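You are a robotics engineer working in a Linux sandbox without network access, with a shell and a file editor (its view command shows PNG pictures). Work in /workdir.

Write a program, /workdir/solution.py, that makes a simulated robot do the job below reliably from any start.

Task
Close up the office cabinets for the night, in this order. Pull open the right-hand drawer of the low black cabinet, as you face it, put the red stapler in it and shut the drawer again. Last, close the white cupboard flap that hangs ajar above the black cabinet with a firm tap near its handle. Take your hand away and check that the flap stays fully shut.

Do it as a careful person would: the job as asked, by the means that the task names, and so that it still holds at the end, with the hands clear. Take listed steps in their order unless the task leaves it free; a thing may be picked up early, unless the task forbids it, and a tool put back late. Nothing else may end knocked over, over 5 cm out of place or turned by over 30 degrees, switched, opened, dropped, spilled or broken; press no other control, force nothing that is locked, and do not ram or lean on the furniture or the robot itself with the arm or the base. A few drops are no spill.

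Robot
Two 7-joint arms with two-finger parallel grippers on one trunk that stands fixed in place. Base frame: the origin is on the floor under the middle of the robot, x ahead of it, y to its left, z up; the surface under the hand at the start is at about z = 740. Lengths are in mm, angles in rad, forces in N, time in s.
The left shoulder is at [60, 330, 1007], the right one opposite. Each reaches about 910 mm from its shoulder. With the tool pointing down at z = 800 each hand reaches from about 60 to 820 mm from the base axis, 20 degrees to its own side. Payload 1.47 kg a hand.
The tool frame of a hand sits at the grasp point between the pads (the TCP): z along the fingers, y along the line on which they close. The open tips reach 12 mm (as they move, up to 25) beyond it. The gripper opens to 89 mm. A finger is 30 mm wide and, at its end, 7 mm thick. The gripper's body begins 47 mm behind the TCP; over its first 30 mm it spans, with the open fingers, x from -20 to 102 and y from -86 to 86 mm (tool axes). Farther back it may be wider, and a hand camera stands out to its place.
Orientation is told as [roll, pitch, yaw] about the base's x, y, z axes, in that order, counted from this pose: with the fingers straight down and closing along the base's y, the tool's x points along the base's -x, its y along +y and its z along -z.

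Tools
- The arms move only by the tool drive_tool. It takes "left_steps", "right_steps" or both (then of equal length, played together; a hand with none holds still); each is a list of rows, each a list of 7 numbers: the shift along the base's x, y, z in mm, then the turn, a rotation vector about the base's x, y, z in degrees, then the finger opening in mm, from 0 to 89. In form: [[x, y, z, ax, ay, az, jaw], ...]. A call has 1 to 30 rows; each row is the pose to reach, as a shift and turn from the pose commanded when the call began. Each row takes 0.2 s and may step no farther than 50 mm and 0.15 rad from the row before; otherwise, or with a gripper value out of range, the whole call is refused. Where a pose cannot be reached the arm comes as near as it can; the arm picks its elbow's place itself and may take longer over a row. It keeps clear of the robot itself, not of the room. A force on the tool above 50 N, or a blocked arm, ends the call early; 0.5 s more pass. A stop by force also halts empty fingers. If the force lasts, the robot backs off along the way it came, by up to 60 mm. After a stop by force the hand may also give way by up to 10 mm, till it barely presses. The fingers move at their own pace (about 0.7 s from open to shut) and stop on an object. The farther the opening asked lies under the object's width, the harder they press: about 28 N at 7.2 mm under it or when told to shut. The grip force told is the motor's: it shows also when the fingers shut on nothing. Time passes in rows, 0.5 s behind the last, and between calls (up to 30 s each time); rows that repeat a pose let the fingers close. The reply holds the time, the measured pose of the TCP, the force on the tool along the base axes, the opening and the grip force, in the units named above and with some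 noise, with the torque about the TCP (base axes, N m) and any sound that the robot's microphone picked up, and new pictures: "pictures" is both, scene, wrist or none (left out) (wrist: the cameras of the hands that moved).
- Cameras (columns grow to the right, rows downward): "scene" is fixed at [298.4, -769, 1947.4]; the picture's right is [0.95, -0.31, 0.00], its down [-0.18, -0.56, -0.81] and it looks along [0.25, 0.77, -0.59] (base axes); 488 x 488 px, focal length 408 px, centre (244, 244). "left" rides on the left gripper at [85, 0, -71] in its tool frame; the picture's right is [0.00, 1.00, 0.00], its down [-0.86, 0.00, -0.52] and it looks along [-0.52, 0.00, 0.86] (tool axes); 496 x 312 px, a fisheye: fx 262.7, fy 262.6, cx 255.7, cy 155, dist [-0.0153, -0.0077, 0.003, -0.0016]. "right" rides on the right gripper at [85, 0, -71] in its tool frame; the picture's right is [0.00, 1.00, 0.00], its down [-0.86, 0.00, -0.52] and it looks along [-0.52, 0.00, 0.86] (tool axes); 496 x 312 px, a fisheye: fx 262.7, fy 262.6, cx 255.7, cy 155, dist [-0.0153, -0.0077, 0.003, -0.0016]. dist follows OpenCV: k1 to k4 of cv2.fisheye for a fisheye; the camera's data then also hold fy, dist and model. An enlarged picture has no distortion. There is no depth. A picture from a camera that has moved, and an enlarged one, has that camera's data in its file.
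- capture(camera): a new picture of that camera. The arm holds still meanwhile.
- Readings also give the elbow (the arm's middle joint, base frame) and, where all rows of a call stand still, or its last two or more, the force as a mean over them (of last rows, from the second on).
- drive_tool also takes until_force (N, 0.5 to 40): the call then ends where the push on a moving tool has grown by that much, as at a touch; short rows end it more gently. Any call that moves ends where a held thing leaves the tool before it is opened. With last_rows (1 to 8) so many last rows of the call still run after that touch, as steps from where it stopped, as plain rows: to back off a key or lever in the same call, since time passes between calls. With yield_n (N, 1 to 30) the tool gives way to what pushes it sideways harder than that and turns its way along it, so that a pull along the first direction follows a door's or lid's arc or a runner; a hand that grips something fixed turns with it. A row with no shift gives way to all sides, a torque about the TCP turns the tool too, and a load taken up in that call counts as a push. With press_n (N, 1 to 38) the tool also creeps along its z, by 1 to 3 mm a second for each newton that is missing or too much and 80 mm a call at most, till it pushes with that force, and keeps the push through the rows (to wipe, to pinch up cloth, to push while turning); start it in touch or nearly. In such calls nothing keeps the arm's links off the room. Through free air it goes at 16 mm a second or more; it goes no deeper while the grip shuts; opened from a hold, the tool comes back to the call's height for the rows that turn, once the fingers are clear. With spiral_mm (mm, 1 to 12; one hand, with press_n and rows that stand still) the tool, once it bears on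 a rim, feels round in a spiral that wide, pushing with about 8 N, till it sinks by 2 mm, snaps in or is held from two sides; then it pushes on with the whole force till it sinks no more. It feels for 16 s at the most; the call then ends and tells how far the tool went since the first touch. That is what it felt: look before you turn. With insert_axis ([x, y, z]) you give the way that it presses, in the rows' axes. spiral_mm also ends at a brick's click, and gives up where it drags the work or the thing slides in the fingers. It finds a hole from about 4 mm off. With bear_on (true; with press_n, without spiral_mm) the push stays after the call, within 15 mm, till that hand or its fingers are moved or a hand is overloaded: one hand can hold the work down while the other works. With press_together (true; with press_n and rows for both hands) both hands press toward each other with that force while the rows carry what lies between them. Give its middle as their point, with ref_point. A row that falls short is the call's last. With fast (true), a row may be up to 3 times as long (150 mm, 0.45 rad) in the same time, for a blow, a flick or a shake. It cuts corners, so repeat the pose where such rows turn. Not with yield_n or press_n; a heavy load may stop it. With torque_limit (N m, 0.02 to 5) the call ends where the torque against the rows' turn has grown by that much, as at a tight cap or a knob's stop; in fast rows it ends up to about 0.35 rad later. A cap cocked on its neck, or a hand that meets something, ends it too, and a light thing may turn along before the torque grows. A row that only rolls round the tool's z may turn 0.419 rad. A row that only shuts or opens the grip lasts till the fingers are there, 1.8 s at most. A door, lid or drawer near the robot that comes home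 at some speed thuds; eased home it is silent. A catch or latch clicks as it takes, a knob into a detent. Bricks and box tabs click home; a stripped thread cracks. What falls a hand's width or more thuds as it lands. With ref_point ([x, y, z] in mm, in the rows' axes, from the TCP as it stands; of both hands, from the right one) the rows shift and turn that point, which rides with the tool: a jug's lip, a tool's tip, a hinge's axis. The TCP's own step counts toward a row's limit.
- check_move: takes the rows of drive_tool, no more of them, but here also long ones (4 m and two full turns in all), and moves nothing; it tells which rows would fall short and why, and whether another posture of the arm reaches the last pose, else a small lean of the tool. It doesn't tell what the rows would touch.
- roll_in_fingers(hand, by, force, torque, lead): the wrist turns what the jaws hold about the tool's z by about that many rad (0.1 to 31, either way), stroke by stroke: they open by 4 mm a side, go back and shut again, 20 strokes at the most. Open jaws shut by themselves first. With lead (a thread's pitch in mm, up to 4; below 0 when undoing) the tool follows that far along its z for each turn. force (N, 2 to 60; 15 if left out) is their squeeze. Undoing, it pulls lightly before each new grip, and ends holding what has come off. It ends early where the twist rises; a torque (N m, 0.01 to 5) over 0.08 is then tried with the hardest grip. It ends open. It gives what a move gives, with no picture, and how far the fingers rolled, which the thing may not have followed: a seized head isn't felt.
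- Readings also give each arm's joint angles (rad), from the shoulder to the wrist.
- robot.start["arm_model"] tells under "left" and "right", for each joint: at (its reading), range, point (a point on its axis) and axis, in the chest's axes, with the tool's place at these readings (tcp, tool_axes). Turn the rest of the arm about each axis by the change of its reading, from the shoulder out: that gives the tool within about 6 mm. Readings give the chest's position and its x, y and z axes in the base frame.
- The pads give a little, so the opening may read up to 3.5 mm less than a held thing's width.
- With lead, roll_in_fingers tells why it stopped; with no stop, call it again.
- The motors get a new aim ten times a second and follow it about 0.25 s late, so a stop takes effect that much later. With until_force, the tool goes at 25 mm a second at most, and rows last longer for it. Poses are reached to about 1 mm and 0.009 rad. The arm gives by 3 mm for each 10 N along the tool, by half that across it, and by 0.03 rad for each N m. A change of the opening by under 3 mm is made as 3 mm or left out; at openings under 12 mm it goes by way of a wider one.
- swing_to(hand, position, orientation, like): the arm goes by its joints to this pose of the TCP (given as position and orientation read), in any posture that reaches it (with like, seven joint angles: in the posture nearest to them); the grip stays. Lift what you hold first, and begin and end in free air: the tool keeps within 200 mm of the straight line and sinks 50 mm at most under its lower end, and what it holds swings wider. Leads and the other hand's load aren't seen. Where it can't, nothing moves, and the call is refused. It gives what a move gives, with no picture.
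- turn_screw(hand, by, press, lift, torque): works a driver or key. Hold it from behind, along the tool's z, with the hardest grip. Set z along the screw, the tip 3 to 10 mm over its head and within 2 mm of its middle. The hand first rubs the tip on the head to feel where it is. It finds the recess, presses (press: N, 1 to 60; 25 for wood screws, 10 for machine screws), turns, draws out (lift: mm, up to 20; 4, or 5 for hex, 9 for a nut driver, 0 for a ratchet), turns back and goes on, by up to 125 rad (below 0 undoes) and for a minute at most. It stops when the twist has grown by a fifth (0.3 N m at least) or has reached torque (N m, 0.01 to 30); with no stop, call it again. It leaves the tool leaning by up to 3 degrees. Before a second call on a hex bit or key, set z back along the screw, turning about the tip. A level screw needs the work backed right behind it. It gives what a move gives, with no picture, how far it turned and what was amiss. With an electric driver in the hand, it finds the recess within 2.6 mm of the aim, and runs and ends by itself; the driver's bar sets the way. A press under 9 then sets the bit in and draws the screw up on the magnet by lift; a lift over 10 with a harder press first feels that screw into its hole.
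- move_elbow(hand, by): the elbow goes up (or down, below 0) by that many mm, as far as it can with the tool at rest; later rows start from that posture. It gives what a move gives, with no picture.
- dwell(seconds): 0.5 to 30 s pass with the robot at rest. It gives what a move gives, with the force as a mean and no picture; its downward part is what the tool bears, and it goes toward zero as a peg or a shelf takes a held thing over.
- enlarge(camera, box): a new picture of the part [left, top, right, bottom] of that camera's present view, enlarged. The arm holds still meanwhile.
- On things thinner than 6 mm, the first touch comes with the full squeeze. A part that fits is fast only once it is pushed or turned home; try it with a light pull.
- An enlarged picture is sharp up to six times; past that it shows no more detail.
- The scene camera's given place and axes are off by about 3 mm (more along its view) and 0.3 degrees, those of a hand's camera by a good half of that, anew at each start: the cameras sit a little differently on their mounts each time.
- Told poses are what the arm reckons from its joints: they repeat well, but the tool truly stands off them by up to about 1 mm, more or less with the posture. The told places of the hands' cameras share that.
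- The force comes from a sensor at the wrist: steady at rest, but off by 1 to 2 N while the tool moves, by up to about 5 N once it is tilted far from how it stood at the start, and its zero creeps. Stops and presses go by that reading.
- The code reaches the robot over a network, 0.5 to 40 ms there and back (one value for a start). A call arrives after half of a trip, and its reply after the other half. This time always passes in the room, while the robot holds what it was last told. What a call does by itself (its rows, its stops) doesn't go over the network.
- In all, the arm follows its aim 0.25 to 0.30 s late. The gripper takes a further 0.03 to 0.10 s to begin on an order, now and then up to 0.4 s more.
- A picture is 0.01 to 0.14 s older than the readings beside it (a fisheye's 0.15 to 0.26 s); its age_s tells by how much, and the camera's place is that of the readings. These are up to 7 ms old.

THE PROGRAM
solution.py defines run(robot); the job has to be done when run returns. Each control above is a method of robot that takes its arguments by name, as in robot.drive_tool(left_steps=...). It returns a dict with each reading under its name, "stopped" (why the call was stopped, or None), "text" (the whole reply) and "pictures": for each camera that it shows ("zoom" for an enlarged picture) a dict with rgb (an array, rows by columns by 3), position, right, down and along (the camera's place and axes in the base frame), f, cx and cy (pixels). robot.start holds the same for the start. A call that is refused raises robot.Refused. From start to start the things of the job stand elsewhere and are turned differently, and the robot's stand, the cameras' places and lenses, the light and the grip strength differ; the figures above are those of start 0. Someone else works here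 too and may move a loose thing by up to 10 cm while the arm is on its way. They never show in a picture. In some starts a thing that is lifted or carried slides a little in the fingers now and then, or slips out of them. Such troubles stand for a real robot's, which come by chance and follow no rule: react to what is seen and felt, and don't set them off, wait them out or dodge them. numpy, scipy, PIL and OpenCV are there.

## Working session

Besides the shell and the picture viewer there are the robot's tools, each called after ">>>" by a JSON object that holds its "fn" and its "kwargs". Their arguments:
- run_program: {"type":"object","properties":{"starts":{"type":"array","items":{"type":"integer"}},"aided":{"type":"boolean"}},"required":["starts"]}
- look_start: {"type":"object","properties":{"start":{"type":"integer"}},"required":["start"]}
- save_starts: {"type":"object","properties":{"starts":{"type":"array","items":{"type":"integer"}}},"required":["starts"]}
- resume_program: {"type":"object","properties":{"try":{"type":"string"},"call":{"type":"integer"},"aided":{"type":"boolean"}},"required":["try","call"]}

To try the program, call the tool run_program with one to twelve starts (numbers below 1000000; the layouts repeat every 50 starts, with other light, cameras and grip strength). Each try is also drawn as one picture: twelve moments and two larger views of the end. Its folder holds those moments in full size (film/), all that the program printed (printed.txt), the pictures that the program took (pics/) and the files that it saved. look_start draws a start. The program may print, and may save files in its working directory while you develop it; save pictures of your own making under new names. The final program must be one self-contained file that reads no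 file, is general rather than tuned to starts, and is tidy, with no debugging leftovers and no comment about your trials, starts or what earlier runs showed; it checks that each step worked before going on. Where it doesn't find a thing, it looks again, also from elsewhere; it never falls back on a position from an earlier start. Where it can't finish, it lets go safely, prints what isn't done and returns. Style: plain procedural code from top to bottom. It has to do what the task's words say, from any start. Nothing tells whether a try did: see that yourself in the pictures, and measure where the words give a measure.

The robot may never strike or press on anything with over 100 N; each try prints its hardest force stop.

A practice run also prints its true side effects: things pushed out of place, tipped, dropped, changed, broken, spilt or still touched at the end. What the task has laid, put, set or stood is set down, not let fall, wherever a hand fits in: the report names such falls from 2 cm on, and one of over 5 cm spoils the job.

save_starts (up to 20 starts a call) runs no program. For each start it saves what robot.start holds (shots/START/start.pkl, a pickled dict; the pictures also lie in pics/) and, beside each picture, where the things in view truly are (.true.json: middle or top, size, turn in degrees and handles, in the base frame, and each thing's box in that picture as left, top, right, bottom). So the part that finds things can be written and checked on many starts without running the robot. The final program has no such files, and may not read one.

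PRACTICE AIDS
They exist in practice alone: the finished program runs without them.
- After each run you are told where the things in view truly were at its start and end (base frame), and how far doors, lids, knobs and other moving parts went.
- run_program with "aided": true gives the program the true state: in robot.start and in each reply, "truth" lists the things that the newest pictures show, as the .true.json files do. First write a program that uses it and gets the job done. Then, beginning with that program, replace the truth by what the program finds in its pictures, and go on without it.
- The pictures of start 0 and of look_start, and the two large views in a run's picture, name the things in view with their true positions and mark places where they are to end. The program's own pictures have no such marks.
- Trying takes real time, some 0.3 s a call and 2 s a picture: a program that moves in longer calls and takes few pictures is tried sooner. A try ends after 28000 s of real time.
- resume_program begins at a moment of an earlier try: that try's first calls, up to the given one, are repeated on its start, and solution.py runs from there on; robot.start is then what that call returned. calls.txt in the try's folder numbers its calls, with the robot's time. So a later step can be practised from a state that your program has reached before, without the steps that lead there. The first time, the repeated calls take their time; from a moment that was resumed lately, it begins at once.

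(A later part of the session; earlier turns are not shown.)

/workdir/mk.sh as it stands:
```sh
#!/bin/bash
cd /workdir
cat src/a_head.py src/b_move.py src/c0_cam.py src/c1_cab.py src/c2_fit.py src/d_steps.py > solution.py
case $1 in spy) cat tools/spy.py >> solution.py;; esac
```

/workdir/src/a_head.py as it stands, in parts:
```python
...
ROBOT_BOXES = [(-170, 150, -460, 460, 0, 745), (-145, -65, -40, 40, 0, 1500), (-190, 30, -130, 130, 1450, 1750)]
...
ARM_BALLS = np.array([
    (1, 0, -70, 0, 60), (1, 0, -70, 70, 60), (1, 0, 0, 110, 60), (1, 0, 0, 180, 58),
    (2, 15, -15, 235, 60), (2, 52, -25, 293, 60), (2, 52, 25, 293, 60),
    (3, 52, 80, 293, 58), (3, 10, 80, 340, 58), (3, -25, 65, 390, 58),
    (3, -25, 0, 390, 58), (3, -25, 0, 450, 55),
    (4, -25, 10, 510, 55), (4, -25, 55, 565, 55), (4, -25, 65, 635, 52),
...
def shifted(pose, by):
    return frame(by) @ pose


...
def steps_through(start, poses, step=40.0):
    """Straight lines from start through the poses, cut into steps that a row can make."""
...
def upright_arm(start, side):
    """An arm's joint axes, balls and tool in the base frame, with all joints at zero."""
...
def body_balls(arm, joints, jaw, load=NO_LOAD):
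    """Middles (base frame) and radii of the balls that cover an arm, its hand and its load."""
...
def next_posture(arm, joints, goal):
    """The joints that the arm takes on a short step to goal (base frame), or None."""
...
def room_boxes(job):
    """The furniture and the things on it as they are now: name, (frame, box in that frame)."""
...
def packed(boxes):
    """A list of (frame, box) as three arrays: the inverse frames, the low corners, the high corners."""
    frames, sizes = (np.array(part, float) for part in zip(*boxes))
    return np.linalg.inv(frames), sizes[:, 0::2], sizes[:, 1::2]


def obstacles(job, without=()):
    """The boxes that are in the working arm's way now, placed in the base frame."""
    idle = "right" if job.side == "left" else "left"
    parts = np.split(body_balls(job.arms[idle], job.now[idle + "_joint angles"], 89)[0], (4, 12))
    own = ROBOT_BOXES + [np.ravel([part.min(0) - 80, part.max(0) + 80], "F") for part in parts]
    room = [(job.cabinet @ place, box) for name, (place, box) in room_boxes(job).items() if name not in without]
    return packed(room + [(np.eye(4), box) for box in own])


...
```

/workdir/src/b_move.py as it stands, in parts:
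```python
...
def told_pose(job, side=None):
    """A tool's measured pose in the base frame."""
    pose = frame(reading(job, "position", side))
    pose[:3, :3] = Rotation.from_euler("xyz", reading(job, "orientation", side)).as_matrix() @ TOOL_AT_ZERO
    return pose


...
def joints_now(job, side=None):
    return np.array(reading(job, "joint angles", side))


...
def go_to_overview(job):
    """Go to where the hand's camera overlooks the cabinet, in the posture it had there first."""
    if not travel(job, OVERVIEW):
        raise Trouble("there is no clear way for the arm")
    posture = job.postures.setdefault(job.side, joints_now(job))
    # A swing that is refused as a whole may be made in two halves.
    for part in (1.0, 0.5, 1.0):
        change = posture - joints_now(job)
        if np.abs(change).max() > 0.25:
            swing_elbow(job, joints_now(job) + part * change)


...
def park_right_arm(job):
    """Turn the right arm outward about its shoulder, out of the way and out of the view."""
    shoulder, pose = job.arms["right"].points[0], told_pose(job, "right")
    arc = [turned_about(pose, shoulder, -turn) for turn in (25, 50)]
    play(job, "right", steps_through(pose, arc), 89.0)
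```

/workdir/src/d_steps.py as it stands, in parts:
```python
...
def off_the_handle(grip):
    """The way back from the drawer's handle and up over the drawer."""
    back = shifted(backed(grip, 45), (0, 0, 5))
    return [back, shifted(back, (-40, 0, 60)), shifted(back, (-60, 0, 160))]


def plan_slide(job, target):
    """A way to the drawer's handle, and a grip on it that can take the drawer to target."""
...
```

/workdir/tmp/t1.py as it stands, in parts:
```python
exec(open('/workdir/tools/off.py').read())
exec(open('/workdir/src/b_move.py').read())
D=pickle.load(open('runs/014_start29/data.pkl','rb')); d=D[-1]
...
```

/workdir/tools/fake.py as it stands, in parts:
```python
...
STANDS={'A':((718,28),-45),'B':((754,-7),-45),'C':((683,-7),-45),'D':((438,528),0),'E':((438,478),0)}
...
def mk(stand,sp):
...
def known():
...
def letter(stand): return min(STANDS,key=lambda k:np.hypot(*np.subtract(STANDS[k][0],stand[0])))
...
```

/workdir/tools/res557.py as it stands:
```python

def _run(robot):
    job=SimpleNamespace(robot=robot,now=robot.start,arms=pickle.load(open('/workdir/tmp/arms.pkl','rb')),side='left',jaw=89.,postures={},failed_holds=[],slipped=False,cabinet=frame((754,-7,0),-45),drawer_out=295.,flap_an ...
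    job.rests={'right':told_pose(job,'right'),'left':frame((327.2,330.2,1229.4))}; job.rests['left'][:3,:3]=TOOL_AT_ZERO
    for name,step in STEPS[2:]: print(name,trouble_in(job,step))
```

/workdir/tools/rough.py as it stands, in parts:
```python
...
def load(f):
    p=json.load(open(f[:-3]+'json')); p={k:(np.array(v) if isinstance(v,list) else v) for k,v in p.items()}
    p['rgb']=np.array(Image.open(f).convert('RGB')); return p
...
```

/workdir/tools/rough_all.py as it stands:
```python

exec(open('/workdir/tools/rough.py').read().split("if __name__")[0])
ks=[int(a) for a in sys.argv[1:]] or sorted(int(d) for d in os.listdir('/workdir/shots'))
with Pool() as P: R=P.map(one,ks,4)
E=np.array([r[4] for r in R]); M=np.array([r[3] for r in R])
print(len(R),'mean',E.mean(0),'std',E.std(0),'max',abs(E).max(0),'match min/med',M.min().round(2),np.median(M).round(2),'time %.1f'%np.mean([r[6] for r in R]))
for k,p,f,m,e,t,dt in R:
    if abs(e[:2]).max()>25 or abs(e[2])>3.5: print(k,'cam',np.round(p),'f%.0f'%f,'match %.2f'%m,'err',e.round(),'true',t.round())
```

```bash
cd /workdir && cat > tmp/t15.py <<'E'
import sys; A=sys.argv[1:]; sys.argv=['x']
exec(open('/workdir/tools/fake.py').read().split("if __name__")[0])
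def obstacles(job, without=()):
    o=body_balls(job.arms['right'], job.now["right_joint angles"], 89)[0]
    parts = [o] if MODE=='old' else np.split(o,(4,12))
    own = ROBOT_BOXES + [np.ravel([part.min(0) - M, part.max(0) + M], "F") for part in parts]
    room = [(job.cabinet @ place, box) for name, (place, box) in room_boxes(job).items() if name not in without]
    return packed(room + [(np.eye(4), box) for box in own])
def armgap(job,q):
    a,ra=body_balls(job.arms['left'],q,38); b,rb=body_balls(REAL,joints_now(job,'right'),89)
    return (np.linalg.norm(a[:,None]-b,axis=2)-ra[:,None]-rb).min()
REAL=upright_arm(st,'right')
for MODE,M in(('old',60),('new',60),('new',70),('new',80)):
  print(MODE,M)
  for k in STANDS:
    job=mk(STANDS[k],(40,110,50)); 
    if MODE=='old': a=job.arms['right']; a.middles=a.points[0]+ARM_BALLS[:,1:4]
    park_right_arm(job); job.rests={}; go_to_overview(job); o=[]
    for out,t in((0,300),(296,0)):
        job.drawer_out=out; w,g=plan_slide(job,t); e=shifted(g,(0,out-t,0))
        q=joints_now(job); G=[]
        for s in steps_through(told_pose(job),[job.cabinet@p for p in [*w,g,e,*off_the_handle(e)]],25): q=next_posture(job.arms['left'],q,s); G.append(armgap(job,q))
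        o+=[len(w),g[:3,3].round(),g[:3,2].round(2),'gap %.0f'%min(G)]
    print(' ',k,*o)
E
python3 tmp/t15.py
```

```text
old 60
  A 1 [-73.  -8. 861.] [ 0.32  0.88 -0.34] gap 50 1 [ -73. -304.  861.] [ 0.32  0.88 -0.34] gap 74
  B 1 [-54.  -7. 861.] [ 0.47  0.81 -0.34] gap 81 1 [ -54. -303.  861.] [ 0.47  0.81 -0.34] gap 105
  C 1 [-54.  -7. 861.] [ 0.47  0.81 -0.34] gap 14 1 [ -54. -303.  861.] [ 0.47  0.81 -0.34] gap 37
  D 1 [-73.  -8. 861.] [ 0.32  0.88 -0.34] gap 206 1 [ -71. -304.  861.] [ 0.16  0.93 -0.34] gap 265
  E 1 [-73.  -8. 861.] [ 0.32  0.88 -0.34] gap 171 1 [ -71. -304.  861.] [ 0.16  0.93 -0.34] gap 238
new 60
  A 1 [-73.  -8. 861.] [ 0.32  0.88 -0.34] gap 50 1 [ -73. -304.  861.] [ 0.32  0.88 -0.34] gap 74
  B 1 [-73.  -8. 861.] [ 0.32  0.88 -0.34] gap 78 1 [ -73. -304.  861.] [ 0.32  0.88 -0.34] gap 101
  C 1 [-55.  -6. 861.] [ 0.6   0.72 -0.34] gap 33 1 [ -73. -304.  861.] [ 0.32  0.88 -0.34] gap 36
  D 1 [-73.  -8. 861.] [ 0.32  0.88 -0.34] gap 206 1 [ -71. -304.  861.] [ 0.16  0.93 -0.34] gap 265
  E 1 [-73.  -8. 861.] [ 0.32  0.88 -0.34] gap 171 1 [ -71. -304.  861.] [ 0.16  0.93 -0.34] gap 238
new 70
  A 1 [-73.  -8. 861.] [ 0.32  0.88 -0.34] gap 50 1 [ -73. -304.  861.] [ 0.32  0.88 -0.34] gap 74
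  B 1 [-73.  -8. 861.] [ 0.32  0.88 -0.34] gap 78 1 [ -73. -304.  861.] [ 0.32  0.88 -0.34] gap 101
  C 1 [-71.  -8. 862.] [ 0.15  0.85 -0.5 ] gap 64 1 [ -73. -304.  861.] [ 0.32  0.88 -0.34] gap 36
  D 1 [-73.  -8. 861.] [ 0.32  0.88 -0.34] gap 206 1 [ -71. -304.  861.] [ 0.16  0.93 -0.34] gap 265
  E 1 [-73.  -8. 861.] [ 0.32  0.88 -0.34] gap 171 1 [ -71. -304.  861.] [ 0.16  0.93 -0.34] gap 238
new 80
  A 1 [-73.  -8. 861.] [ 0.32  0.88 -0.34] gap 50 1 [ -73. -304.  861.] [ 0.32  0.88 -0.34] gap 74
  B 1 [-73.  -8. 861.] [ 0.32  0.88 -0.34] gap 78 1 [ -73. -304.  861.] [ 0.32  0.88 -0.34] gap 101
  C 1 [-70.  -8. 862.] [ 0.    0.87 -0.5 ] gap 81 1 [ -73. -304.  861.] [ 0.32  0.88 -0.34] gap 36
  D 1 [-73.  -8. 861.] [ 0.32  0.88 -0.34] gap 206 1 [ -71. -304.  861.] [ 0.16  0.93 -0.34] gap 265
  E 1 [-73.  -8. 861.] [ 0.32  0.88 -0.34] gap 171 1 [ -71. -304.  861.] [ 0.16  0.93 -0.34] gap 238
```

```bash
cd /workdir && sed -i 's/part.min(0) - 80, part.max(0) + 80/part.min(0) - 70, part.max(0) + 70/' src/a_head.py && python3 tools/fake.py known; H="B87,132,102 B73,169,140 B114,121,128 B95,130,110 B80,150,105 B100,120,95 B60,160,120 B110,110,100 B128,123,93 B70,170,100 B90,140,130 B105,125,140"; python3 tmp/stat.py $H
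cp src/b_move.py tmp/b_move_keep.py
for R in 0.6 0.3 0 -0.3; do echo "roll $R"; python3 - $R <<'E'
import sys
s=open('/workdir/tmp/b_move_keep.py').read()
s=s.replace("posture = job.postures.setdefault(job.side, joints_now(job))","q=joints_now(job); posture = job.postures.setdefault(job.side, q if job.side=='left' else q+(q[2]-(%s))*np.array([1,0,-1,0,0,0,0]))"%sys.argv[1])
open('/workdir/src/b_move.py','w').write(s)
E
python3 tmp/stat.py $H; done; cp tmp/b_move_keep.py src/b_move.py
```

```text
known 30 of 30 max time 6 grips [ 0 15 15]
30 layouts
('B87,132,102', (87, 132, 102), 'ok', 6, ['Rl51 p33 x-51 h58 s5', 'Rl0 p54 x-0 h38 s0'])
('B73,169,140', (73, 169, 140), 'no grip within reach brought the stapler into the drawer', 7, [])
('B114,121,128', (114, 121, 128), 'no grip within reach brought the stapler into the drawer', 7, [])
('B95,130,110', (95, 130, 110), 'ok', 6, ['Rl50 p33 x-66 h59 s5', 'Rl0 p54 x-0 h38 s0'])
('B80,150,105', (80, 150, 105), 'ok', 6, ['Rl52 p28 x-66 h59 s3', 'Rl2 p54 x-0 h38 s0'])
('B100,120,95', (100, 120, 95), 'ok', 6, ['Rl35 p38 x-52 h58 s4', 'Rl0 p54 x-0 h38 s0'])
('B60,160,120', (60, 160, 120), 'no grip within reach brought the stapler into the drawer', 7, [])
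('B110,110,100', (110, 110, 100), 'ok', 6, ['Rl39 p38 x-51 h58 s4', 'Rl0 p54 x-0 h38 s0'])
('B128,123,93', (128, 123, 93), 'ok', 6, ['Rl35 p38 x-67 h60 s4', 'Rl0 p54 x-0 h38 s0'])
('B70,170,100', (70, 170, 100), 'ok', 3, ['Ll52 p33 x-62 h60 s10', 'Ll3 p54 x-1 h39 s0'])
('B90,140,130', (90, 140, 130), 'no grip within reach brought the stapler into the drawer', 7, [])
('B105,125,140', (105, 125, 140), 'ok', 3, ['Ll51 p28 x47 h52 s20', 'Ll2 p62 x15 h31 s0'])
8 of 12 [4 0 8]
roll 0.6
30 layouts
('B87,132,102', (87, 132, 102), 'ok', 6, ['Rl46 p33 x-52 h58 s5', 'Rl0 p54 x-0 h38 s0'])
('B73,169,140', (73, 169, 140), 'no grip within reach brought the stapler into the drawer', 7, [])
('B114,121,128', (114, 121, 128), 'no grip within reach brought the stapler into the drawer', 7, [])
('B95,130,110', (95, 130, 110), 'ok', 6, ['Rl50 p33 x-51 h58 s5', 'Rl0 p54 x-0 h38 s0'])
('B80,150,105', (80, 150, 105), 'ok', 6, ['Rl47 p33 x-67 h59 s5', 'Rl0 p54 x-0 h38 s0'])
('B100,120,95', (100, 120, 95), 'ok', 6, ['Rl30 p33 x-53 h58 s4', 'Rl0 p54 x-0 h38 s0'])
('B60,160,120', (60, 160, 120), 'no grip within reach brought the stapler into the drawer', 7, [])
('B110,110,100', (110, 110, 100), 'ok', 6, ['Rl31 p38 x-52 h58 s4', 'Rl0 p54 x-0 h38 s0'])
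('B128,123,93', (128, 123, 93), 'ok', 6, ['Rl41 p33 x-52 h58 s5', 'Rl0 p54 x-0 h38 s0'])
('B70,170,100', (70, 170, 100), 'ok', 3, ['Ll52 p33 x-62 h60 s10', 'Ll3 p54 x-1 h39 s0'])
('B90,140,130', (90, 140, 130), 'no grip within reach brought the stapler into the drawer', 7, [])
('B105,125,140', (105, 125, 140), 'ok', 3, ['Ll51 p28 x47 h52 s20', 'Ll2 p62 x15 h31 s0'])
8 of 12 [4 0 8]
roll 0.3
30 layouts
('B87,132,102', (87, 132, 102), 'ok', 6, ['Rl37 p33 x-53 h58 s4', 'Rl0 p54 x-0 h38 s0'])
('B73,169,140', (73, 169, 140), 'no grip within reach brought the stapler into the drawer', 7, [])
('B114,121,128', (114, 121, 128), 'no grip within reach brought the stapler into the drawer', 7, [])
('B95,130,110', (95, 130, 110), 'ok', 6, ['Rl50 p33 x-51 h58 s5', 'Rl0 p54 x-0 h38 s0'])
('B80,150,105', (80, 150, 105), 'ok', 6, ['Rl47 p33 x-67 h59 s5', 'Rl0 p54 x-0 h38 s0'])
('B100,120,95', (100, 120, 95), 'ok', 6, ['Rl30 p33 x-53 h58 s4', 'Rl0 p54 x-0 h38 s0'])
('B60,160,120', (60, 160, 120), 'no grip within reach brought the stapler into the drawer', 7, [])
('B110,110,100', (110, 110, 100), 'ok', 6, ['Rl37 p33 x-38 h56 s4', 'Rl0 p54 x-0 h38 s0'])
('B128,123,93', (128, 123, 93), 'ok', 6, ['Rl41 p33 x-52 h58 s5', 'Rl0 p54 x-0 h38 s0'])
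('B70,170,100', (70, 170, 100), 'ok', 3, ['Ll52 p33 x-62 h60 s10', 'Ll3 p54 x-1 h39 s0'])
('B90,140,130', (90, 140, 130), 'no grip within reach brought the stapler into the drawer', 7, [])
('B105,125,140', (105, 125, 140), 'ok', 3, ['Ll51 p28 x47 h52 s20', 'Ll2 p62 x15 h31 s0'])
8 of 12 [4 0 8]
roll 0
30 layouts
('B87,132,102', (87, 132, 102), 'ok', 6, ['Rl37 p33 x-53 h58 s4', 'Rl0 p54 x-0 h38 s0'])
('B73,169,140', (73, 169, 140), 'no grip within reach brought the stapler into the drawer', 7, [])
('B114,121,128', (114, 121, 128), 'no grip within reach brought the stapler into the drawer', 7, [])
('B95,130,110', (95, 130, 110), 'ok', 6, ['Rl50 p33 x-51 h58 s5', 'Rl0 p54 x-0 h38 s0'])
('B80,150,105', (80, 150, 105), 'ok', 6, ['Rl47 p33 x-67 h60 s5', 'Rl0 p54 x-0 h38 s0'])
('B100,120,95', (100, 120, 95), 'ok', 6, ['Rl37 p28 x-38 h55 s4', 'Rl0 p54 x-0 h38 s0'])
('B60,160,120', (60, 160, 120), 'no grip within reach brought the stapler into the drawer', 7, [])
('B110,110,100', (110, 110, 100), 'ok', 6, ['Rl25 p33 x-52 h57 s3', 'Rl0 p54 x-0 h38 s0'])
('B128,123,93', (128, 123, 93), 'ok', 6, ['Rl36 p28 x-53 h57 s4', 'Rl0 p54 x-0 h38 s0'])
('B70,170,100', (70, 170, 100), 'ok', 3, ['Ll52 p33 x-62 h60 s10', 'Ll3 p54 x-1 h39 s0'])
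('B90,140,130', (90, 140, 130), 'no grip within reach brought the stapler into the drawer', 7, [])
('B105,125,140', (105, 125, 140), 'ok', 3, ['Ll51 p28 x47 h52 s20', 'Ll2 p62 x15 h31 s0'])
8 of 12 [4 0 8]
roll -0.3
30 layouts
('B87,132,102', (87, 132, 102), 'ok', 6, ['Rl37 p33 x-53 h58 s4', 'Rl0 p54 x-0 h38 s0'])
('B73,169,140', (73, 169, 140), 'no grip within reach brought the stapler into the drawer', 7, [])
('B114,121,128', (114, 121, 128), 'no grip within reach brought the stapler into the drawer', 7, [])
('B95,130,110', (95, 130, 110), 'ok', 6, ['Rl50 p33 x-51 h58 s5', 'Rl0 p54 x-0 h38 s0'])
('B80,150,105', (80, 150, 105), 'ok', 6, ['Rl47 p33 x-67 h60 s5', 'Rl0 p54 x-0 h38 s0'])
('B100,120,95', (100, 120, 95), 'ok', 6, ['Rl37 p28 x-38 h55 s4', 'Rl0 p54 x-0 h38 s0'])
('B60,160,120', (60, 160, 120), 'no grip within reach brought the stapler into the drawer', 8, [])
('B110,110,100', (110, 110, 100), 'ok', 6, ['Rl25 p33 x-51 h57 s3', 'Rl0 p54 x-0 h38 s0'])
('B128,123,93', (128, 123, 93), 'ok', 6, ['Rl36 p28 x-53 h57 s4', 'Rl0 p54 x-0 h38 s0'])
('B70,170,100', (70, 170, 100), 'ok', 3, ['Ll52 p33 x-62 h60 s10', 'Ll3 p54 x-1 h39 s0'])
('B90,140,130', (90, 140, 130), 'no grip within reach brought the stapler into the drawer', 7, [])
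('B105,125,140', (105, 125, 140), 'ok', 3, ['Ll51 p28 x47 h52 s20', 'Ll2 p62 x15 h31 s0'])
8 of 12 [4 0 8]
```

```bash
cd /workdir && python3 - <<'E'
p='src/b_move.py'; s=open(p).read()
s=s.replace('''    posture = job.postures.setdefault(job.side, joints_now(job))
''','''    joints = joints_now(job)
    if job.side == "right":
        # The upper arm stands upright here. Without its roll, the elbow stays high as the arm reaches out.
        joints += joints[2] * np.array([1, 0, -1, 0, 0, 0, 0])
    posture = job.postures.setdefault(job.side, joints)
''')
open(p,'w').write(s)
E
python3 - <<'E'
import sys,pickle; sys.argv=['x']
exec(open('/workdir/tools/fake.py').read().split("if __name__")[0])
old=pickle.load(open('/workdir/tmp/arms.pkl','rb'))
new={s:upright_arm(st,s) for s in old}
print([abs(old[s].points-new[s].points).max() for s in old])
pickle.dump(new,open('/workdir/tmp/arms.pkl','wb'))
E
./mk.sh spy && cat tools/res557.py >> solution.py
```

```text
[np.float64(0.0), np.float64(0.0)]
```

>>> {"fn": "resume_program", "kwargs": {"try": "080_start557", "call": 27, "aided": true}}

```text
start 557: the program ran to its end; ended at 209 s after 85 calls; force stops 0; side effects: none; picture: runs/082_start557/film.png
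truly, at the start (base frame, mm): right base drawer middle [899.0, 138.0, 841.0], slid to 0.0 (shut 0.0, open 374.0); stapler middle [851.0, 21.0, 971.0], turned 68.0 degrees; right cupboard flap middle [722.0, 250.0, 1580.0], turned to 20.0 degrees (shut 0.0, open 85.0); price list middle [580.0, 339.0, 959.0], turned 39.0 degrees; service log middle [318.0, 601.0, 961.0], turned 45.0 degrees; colour meter middle [477.0, -432.0, 855.0], turned -105.0 degrees
truly, at the end (base frame, mm): right base drawer middle [899.0, 138.0, 841.0], slid to -0.0 (shut 0.0, open 374.0); right cupboard flap middle [773.0, 300.0, 1571.0], turned to -0.0 degrees (shut 0.0, open 85.0)
truly, parts that move: right base drawer slides from 0 (shut) to 374 (open) mm: 0 at the start, 0 to 295.4 on the way, -0 at the end; right cupboard flap turns from 0 (shut) to 85 (open) degrees: 20 at the start, -0 to 20 on the way, -0 at the end; stapler arm turns from 0 (shut) to 9 (open) degrees: -0 at the start, -0 to 0.1 on the way, -0 at the end; hole punch lever turns from 0 (shut) to 16 (open) degrees: -0 at the start, -0 to -0 on the way, -0 at the end; middle base drawer slides from 0 (shut) to 374 (open) mm: 0 at the start, 0 to 0 on the way, 0 at the end; right base door turns from 0 (shut) to 100 (open) degrees: 0 at the start, 0 to 0 on the way, 0 at the end
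put the stapler in the drawer None
shut the drawer None
tap the flap shut None
```

```bash
cd /workdir && cut -c1-230 runs/082_start557/trace.txt; grep -c "blocked\|leant" runs/082_start557/trace.txt
```

```text
   play l t59 n14 [ -90.  -99. 1191.] miss 1 F [ 0.9 -0.2  0. ] T [0.04 0.04 0.17] w 88.8 q [ 1.3  0.1 -0.6  1.7 -0.9  0.6  1.2]   
   play l t60 n1 [ -90. -101. 1190.] miss 1 F [ 0.8 -0.1  0.2] T [0.04 0.05 0.14] w 88.8 q [ 1.3  0.1 -0.6  1.7 -0.9  0.6  1.2]   
stapler_seen #0 True [ 84. 131. 955.] h102 r0 TRUE stapler [ 87. 132. 955.] h102 r0 tilt 0; handle [   0. -296.  858.] out 295.4; flap 20.0
find_stapler #0  ('[ 84. 131. 955.] h102 r0', 'punch', '[-170.  161.  955.] h20 r0') TRUE stapler [ 87. 132. 955.] h102 r0 tilt 0; handle [   0. -296.  858.] out 295.4; flap 20.0
   play l t66 n4 [ -20.    0. 1139.] miss 1 F [ 1.1 -0.7  0.1] T [0.08 0.05 0.22] w 88.8 q [ 1.   0.5 -0.6  1.5 -0.5  0.4  0.9]   
stapler_seen #1 True [ 85. 131. 955.] h102 r0 TRUE stapler [ 87. 132. 955.] h102 r0 tilt 0; handle [   0. -296.  858.] out 295.4; flap 20.0
   play l t72 n2 [  50.   -0. 1140.] miss 0 F [ 0.6  0.  -0.6] T [ 0.02 -0.04  0.11] w 88.8 q [ 0.8  0.8 -0.5  1.  -0.4  0.6  0.8]   
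stapler_seen #2 True [ 85. 131. 955.] h102 r0 TRUE stapler [ 87. 132. 955.] h102 r0 tilt 0; handle [   0. -296.  858.] out 295.4; flap 20.0
   play l t83 n26 [-541.  -63. 1229.] miss 1 F [0.1 0.  0.2] T [0.03 0.01 0.01] w 88.8 q [ 1.6 -0.9 -0.6  1.7 -0.6  2.2 -2.3]   
   play r t87 n18 [ -90. -100. 1190.] miss 0 F [-0.4  2.  -2.4] T [-0.14 -0.19 -0.24] w 88.8 q [-0.4  0.1  1.   1.8 -1.1  0.7  1.3]   
   play r t92 n1 [ -90. -100. 1190.] miss 1 F [-0.4  2.1 -2.1] T [-0.12 -0.17 -0.25] w 88.8 q [ 0.2  0.   0.4  1.8 -1.   0.7  1.3]   
stapler_seen #3 True [ 88. 133. 955.] h102 r0 TRUE stapler [ 87. 132. 955.] h102 r0 tilt 0; handle [   0. -296.  858.] out 295.4; flap 20.0
find_stapler #3  ('[ 88. 133. 955.] h102 r0', 'punch', '[-168.  163.  955.] h20 r0') TRUE stapler [ 87. 132. 955.] h102 r0 tilt 0; handle [   0. -296.  858.] out 295.4; flap 20.0
   play r t99 n10 [  81.   16. 1080.] miss 1 F [-0.9  1.5 -1.5] T [-0.03 -0.11 -0.17] w 80.0 q [-0.3  0.9  0.9  1.2 -0.8  0.3 -0.7]   
stapler_stayed #4 True [ 87. 133. 955.] h102 r0 TRUE stapler [ 87. 132. 955.] h102 r0 tilt 0; handle [   0. -296.  858.] out 295.4; flap 20.0
   play r t103 n2 [  87.   44. 1037.] miss 1 F [-1.   1.6 -1.5] T [-0.04 -0.11 -0.18] w 80.0 q [-0.2  1.   0.8  1.1 -0.8  0.3 -0.7] {'until_force': 4}  
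stapler_stayed #5 True [ 87. 132. 955.] h102 r0 TRUE stapler [ 87. 132. 955.] h102 r0 tilt 0; handle [   0. -296.  858.] out 295.4; flap 20.0
   play r t106 n2 [  95.   80. 1013.] miss 0 F [-0.8  1.7 -1.4] T [-0.06 -0.09 -0.17] w 80.0 q [ 0.   1.2  0.8  0.8 -0.8  0.4 -0.8] {'until_force': 4}  
stapler_stayed #6 True [ 87. 133. 955.] h102 r0 TRUE stapler [ 87. 132. 955.] h102 r0 tilt 0; handle [   0. -296.  858.] out 295.4; flap 20.0
   play r t109 n3 [  95.   80. 1012.] miss 1 F [-0.7  1.1 -1.3] T [-0.03 -0.1  -0.15] w 36.3 q [ 0.   1.2  0.8  0.8 -0.8  0.4 -0.8]   
stapler_stayed #7 True [ 89. 134. 955.] h104 r0 TRUE stapler [ 90. 134. 955.] h104 r0 tilt 0; handle [   0. -296.  858.] out 295.4; flap 20.0
   play r t111 n1 [  94.   80. 1026.] miss 1 F [-0.7  0.3 -2.2] T [-0.03 -0.12 -0.2 ] w 36.3 q [ 0.   1.2  0.8  0.7 -0.7  0.4 -0.8]   
lift_stapler #8 False (array([224,  30, 294, 272]), array([224,  47, 294, 269]), 36.3, 25.6, 'lean38 pitch33 h58') TRUE stapler [ 93. 132. 954.] h98 r0 tilt 7; handle [   0. -296.  858.] out 295.4; flap 20.0
   play r t119 n5 [ -66.   20. 1025.] miss 1 F [ 0.1  2.1 -2.7] T [-0.1  -0.15 -0.27] w 36.1 q [ 0.4  0.6  0.2  1.5 -1.3  0.5  0.6] {'until_force': 8}  
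   play r t120 n20 [ -66.   20. 1022.] miss 195 F [-0.4  1.3 -3.8] T [-0.12 -0.08 -0.22] w 36.1 q [ 0.4  0.6  0.2  1.5 -1.3  0.5  0.6] {'until_force': 4} stopped in row 2 (right hand): the force on the tool changed by as much as w
   play r t122 n3 [ -66.   21. 1023.] miss 1 F [-0.4  1.7 -1.8] T [-0.1  -0.15 -0.19] w 80.0 q [ 0.4  0.6  0.2  1.5 -1.3  0.5  0.6]   
   play r t123 n3 [-109.  -31. 1089.] miss 0 F [-0.6  1.7 -1.7] T [-0.11 -0.14 -0.21] w 80.0 q [ 0.4  0.3  0.2  1.7 -1.2  0.6  0.6]   
   play r t125 n7 [ -90. -100. 1191.] miss 1 F [-0.1  1.7 -2. ] T [-0.09 -0.16 -0.19] w 88.8 q [ 0.4  0.   0.2  1.8 -1.   0.7  1.3]   
   play r t126 n1 [ -90. -100. 1189.] miss 1 F [-0.3  1.8 -1.8] T [-0.1  -0.14 -0.23] w 88.8 q [ 0.4  0.   0.2  1.8 -1.   0.6  1.2]   
stapler_seen #9 True [-43.  66. 955.] h71 r0 TRUE stapler [-45.  66. 955.] h71 r0 tilt 0; handle [   0. -296.  858.] out 295.4; flap 20.0
find_stapler #9  ('[-43.  66. 955.] h71 r0', 'punch', '[-168.  163.  955.] h20 r0') TRUE stapler [-45.  66. 955.] h71 r0 tilt 0; handle [   0. -296.  858.] out 295.4; flap 20.0
   play r t129 n5 [ -56.   20. 1080.] miss 1 F [-0.1  1.1 -1.3] T [-0.05  0.   -0.06] w 80.0 q [ 0.3  0.6  0.4  1.1 -0.3  0.8  0.2]   
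stapler_stayed #10 True [-43.  67. 955.] h71 r0 TRUE stapler [-45.  66. 955.] h71 r0 tilt 0; handle [   0. -296.  858.] out 295.4; flap 20.0
   play r t133 n2 [ -50.   42. 1030.] miss 1 F [-0.7  0.7 -0.8] T [-0.08 -0.05 -0.1 ] w 80.0 q [ 0.3  0.8  0.4  1.1 -0.4  0.7  0.2] {'until_force': 4}  
stapler_stayed #11 True [-43.  67. 955.] h71 r0 TRUE stapler [-45.  66. 955.] h71 r0 tilt 0; handle [   0. -296.  858.] out 295.4; flap 20.0
   play r t136 n2 [-43.  66. 993.] miss 1 F [-0.6  0.8 -0.8] T [-0.08 -0.04 -0.08] w 80.0 q [ 0.3  0.9  0.4  0.9 -0.4  0.7  0.2] {'until_force': 4}  
stapler_stayed #12 True [-42.  68. 955.] h71 r0 TRUE stapler [-45.  66. 955.] h71 r0 tilt 0; handle [   0. -296.  858.] out 295.4; flap 20.0
   play r t139 n3 [-43.  66. 994.] miss 1 F [-2.4  0.7 -0.3] T [-0.11  0.06 -0.13] w 35.2 q [ 0.3  0.9  0.4  0.9 -0.4  0.7  0.2]   
stapler_stayed #13 True [-41.  68. 955.] h72 r0 TRUE stapler [-43.  66. 955.] h71 r0 tilt 1; handle [   0. -296.  858.] out 295.4; flap 20.0
   play r t141 n1 [ -43.   66. 1005.] miss 0 F [-0.3  0.8 -2.8] T [-0.08  0.02 -0.07] w 35.2 q [ 0.3  0.9  0.4  0.9 -0.4  0.8  0.2]   
lift_stapler #14 True (array([209,  72, 302, 311]), array([210,  72, 302, 311]), 35.2, 26.1, 'lean2 pitch54 h38') TRUE stapler [-43.  66. 966.] h71 r0 tilt 1; handle [   0. -296.  858.] out 295.4; flap 20.0
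   play r t145 n12 [  -1. -105.  930.] miss 1 F [-0.4  1.1 -3.4] T [-0.09  0.   -0.09] w 35.2 q [ 0.2  0.4  0.2  1.9 -0.5  0.3  0.6]   
   play r t149 n11 [   0. -105.  851.] miss 24 F [-0.4  0.4 -1.6] T [-0.12  0.02 -0.06] w 35.2 q [ 0.3  0.5  0.   1.9 -0.7  0.1  0.8] {'until_force': 4} stopped in row 10 (right hand): the force on the tool changed by as much as w
   play r t150 n3 [  -1. -105.  850.] miss 1 F [-0.4  0.9 -1.4] T [-0.07 -0.07 -0.08] w 80.0 q [ 0.3  0.5  0.   1.9 -0.7  0.1  0.8]   
   play r t152 n4 [ -24. -146.  937.] miss 1 F [-0.1  0.6 -1.3] T [-0.03 -0.06 -0.06] w 80.0 q [ 0.2  0.2  0.2  2.1 -0.5  0.2  0.7]   
   play r t154 n7 [ -90. -100. 1191.] miss 1 F [-0.3  1.8 -2.1] T [-0.09 -0.19 -0.2 ] w 88.8 q [ 0.5  0.   0.2  1.8 -1.   0.7  1.3]   
   play r t155 n1 [ -90. -100. 1189.] miss 1 F [-0.4  2.1 -1.8] T [-0.12 -0.13 -0.24] w 88.8 q [ 0.5  0.   0.2  1.8 -1.   0.6  1.3]   
stapler_seen #15 True [   2. -105.  812.] h57 r0 TRUE stapler [   0. -105.  812.] h57 r0 tilt 0; handle [   0. -296.  858.] out 295.3; flap 20.0
find_stapler #15  ('[   2. -105.  812.] h57 r0', 'punch', '[-168.  163.  955.] h20 r0') TRUE stapler [   0. -105.  812.] h57 r0 tilt 0; handle [   0. -296.  858.] out 295.3; flap 20.0
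   play r t160 n18 [   4. -741. 1229.] miss 1 F [-0.2  0.1  0.3] T [-0.03  0.02 -0.02] w 88.8 q [ 1.  -1.1 -0.5  1.6 -0.7  2.4 -2. ]   
   play l t166 n26 [ -90. -100. 1191.] miss 1 F [ 1.   0.4 -0.1] T [0.02 0.08 0.12] w 88.8 q [ 1.2  0.1 -0.5  1.7 -0.9  0.7  1.2]   
   play l t170 n11 [ -89. -347.  878.] miss 1 F [ 0.4 -0.4  0.2] T [-0.01  0.08  0.13] w 38.0 q [ 1.5  0.9 -0.3  1.3 -1.   1.4  0.6]   
   play l t173 n2 [ -73. -304.  861.] miss 1 F [ 0.8 -0.7  0.5] T [0.   0.11 0.2 ] w 38.0 q [ 1.4  0.9 -0.3  1.4 -1.1  1.3  0.6] {'until_force': 8}  
   play l t174 n3 [ -73. -304.  861.] miss 0 F [-0.3 -0.4  0.5] T [-0.59 -0.61  0.13] w 12.0 q [ 1.4  0.9 -0.3  1.4 -1.1  1.3  0.7] {'yield_n': 4}  
   play l t188 n21 [-73.  -8. 861.] miss 14 F [-0.8 -1.   0.5] T [-0.55 -0.57  0.11] w 11.5 q [ 1.   0.8 -0.5  1.6 -1.4  0.8  0.8] {'until_force': 16} stopped in row 21 (left hand): the force on the tool changed by as much as was 
   play l t189 n3 [-73.  -8. 861.] miss 1 F [ 0.6 -0.8  0.3] T [0.   0.07 0.16] w 38.0 q [ 1.   0.8 -0.5  1.6 -1.4  0.8  0.8]   
   play l t191 n7 [-148.  -48. 1041.] miss 1 F [ 1.  -1.   0.1] T [0.03 0.05 0.22] w 38.0 q [ 1.2  0.2 -0.5  1.9 -1.4  1.   0.5]   
   play l t194 n11 [ -90. -100. 1191.] miss 1 F [ 0.6 -0.4  0.5] T [0.05 0.1  0.13] w 88.8 q [ 1.1  0.1 -0.5  1.7 -0.9  0.7  1.2]   
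measure_drawer #16  2.2 TRUE stapler [  0. 190. 812.] h57 r0 tilt 0; handle [  0.   0. 858.] out -0.0; flap 20.0
   play l t196 n1 [ -90. -100. 1190.] miss 0 F [ 0.5 -0.2  0. ] T [0.03 0.01 0.12] w 88.8 q [ 1.1  0.1 -0.5  1.7 -1.   0.7  1.3]   
   play l t198 n11 [-400.  -30. 1490.] miss 0 F [ 1.2 -1.2  0.5] T [-0.08  0.11  0.26] w 88.8 q [ 1.1 -0.5 -0.2  1.7 -1.6  1.6  1.3]   
measure_flap #17  20.5 TRUE stapler [  0. 190. 812.] h57 r0 tilt 0; handle [  0.   0. 858.] out -0.0; flap 20.0
   play l t201 n6 [-219.   65. 1497.] miss 1 F [ 1.6 -1.3  0.5] T [-0.11  0.12  0.29] w 0.0 q [ 0.9  0.2 -0.4  1.  -1.3  1.1  1.2]   
   play l t204 n9 [-219.   65. 1497.] miss 0 F [ 1.1 -1.1  0.6] T [-0.1   0.15  0.24] w 0.0 q [ 0.9  0.2 -0.4  1.  -1.3  1.1  1.2] {'fast': True}  ['heard: thud']
   play l t208 n6 [-399.  -30. 1489.] miss 1 F [ 1.7 -0.7  0.4] T [-0.09  0.12  0.31] w 88.3 q [ 1.2 -0.5 -0.2  1.8 -1.7  1.6  1.3]   
joint_width #18 2.5675870596673347  TRUE stapler [  0. 190. 812.] h57 r0 tilt 0; handle [  0.   0. 858.] out -0.0; flap -0.0
measure_flap #18  0.0 TRUE stapler [  0. 190. 812.] h57 r0 tilt 0; handle [  0.   0. 858.] out -0.0; flap -0.0
0
```

View /workdir/runs/082_start557/film.png

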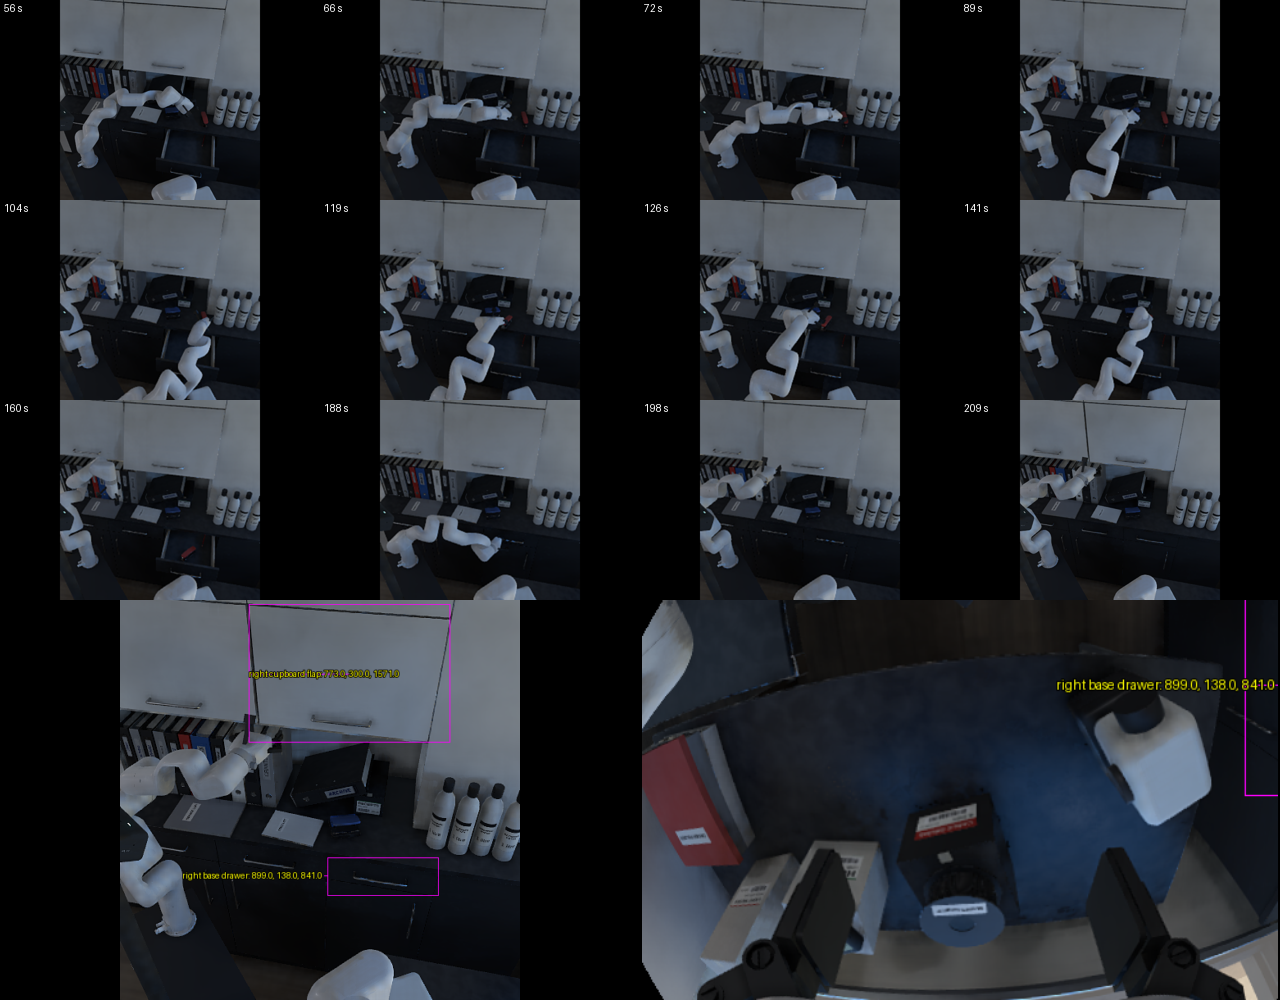

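```bash
cd /workdir && ./mk.sh && cp solution.py tmp/solution_clean_v8.py && rm -rf tmp/src_bak9 && cp -r src tmp/src_bak9 && awk 'length>120' solution.py; python3 -m pyflakes solution.py 2>&1 | head; python3 tools/fake.py known; time python3 tools/rough_all.py; python3 - <<'E'
import sys; sys.argv=['x']
exec(open('/workdir/tools/fake.py').read().split("if __name__")[0])
print(' '.join('%d%s'%(k,letter(s)) for k,s,p in known()))
E
ls shots | wc -l; ls runs | sed 's/.*start//' | sort -n | uniq | tr '\n' ' '
```

```text
python3.13: No module named pyflakes
known 30 of 30 max time 7 grips [ 0 15 15]
190 mean [4.57 7.98 0.96] std [3.01 2.16 0.26] max [16.7  12.81  1.64] match min/med 0.69 0.78 time 2.9
0A 1B 2A 3B 4C 5D 6A 7B 8A 9A 10A 11C 12A 13D 14A 15A 16A 17D 18A 19A 20C 21B 22B 23A 24D 25B 26D 27A 28C 29E
190
0 1 2 3 4 5 6 7 8 9 10 13 14 15 18 19 21 24 25 26 29 30 31 32 33 34 35 36 37 38 39 40 41 42 43 44 45 46 47 48 49 50 51 52 53 54 55 56 57 58 59 60 61 62 63 64 65 66 67 68 69 70 71 72 73 74 75 76 77 79 81 83 84 100 101 102 103 104 105 106 107 108 109 114 115 119 131 134 139 157 190 191 192 193 194 195 196 197 198 199 200 203 207 211 214 218 222 225 229 232 236 239 304 311 314 321 341 372 378 414 436 454 501 502 505 506 508 509 510 512 513 515 516 517 519 520 521 522 523 524 525 526 527 528 529 530 531 532 533 534 535 536 537 538 539 540 541 542 543 544 545 546 547 548 549 550 553 554 557 561 
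real	4m35.325s
user	8m18.586s
sys	0m35.621s
```

```bash
cd /workdir && cmp solution.py tmp/solution_clean_v8.py && echo "clean v8 in place" && ls runs | tail -3 && ./mk.sh spy && tail -3 solution.py
```

```text
clean v8 in place
080_start561
081_start557
082_start557
def run(robot):
    try: _run(robot)
    finally: pickle.dump(DATA,open('data.pkl','wb'))
```

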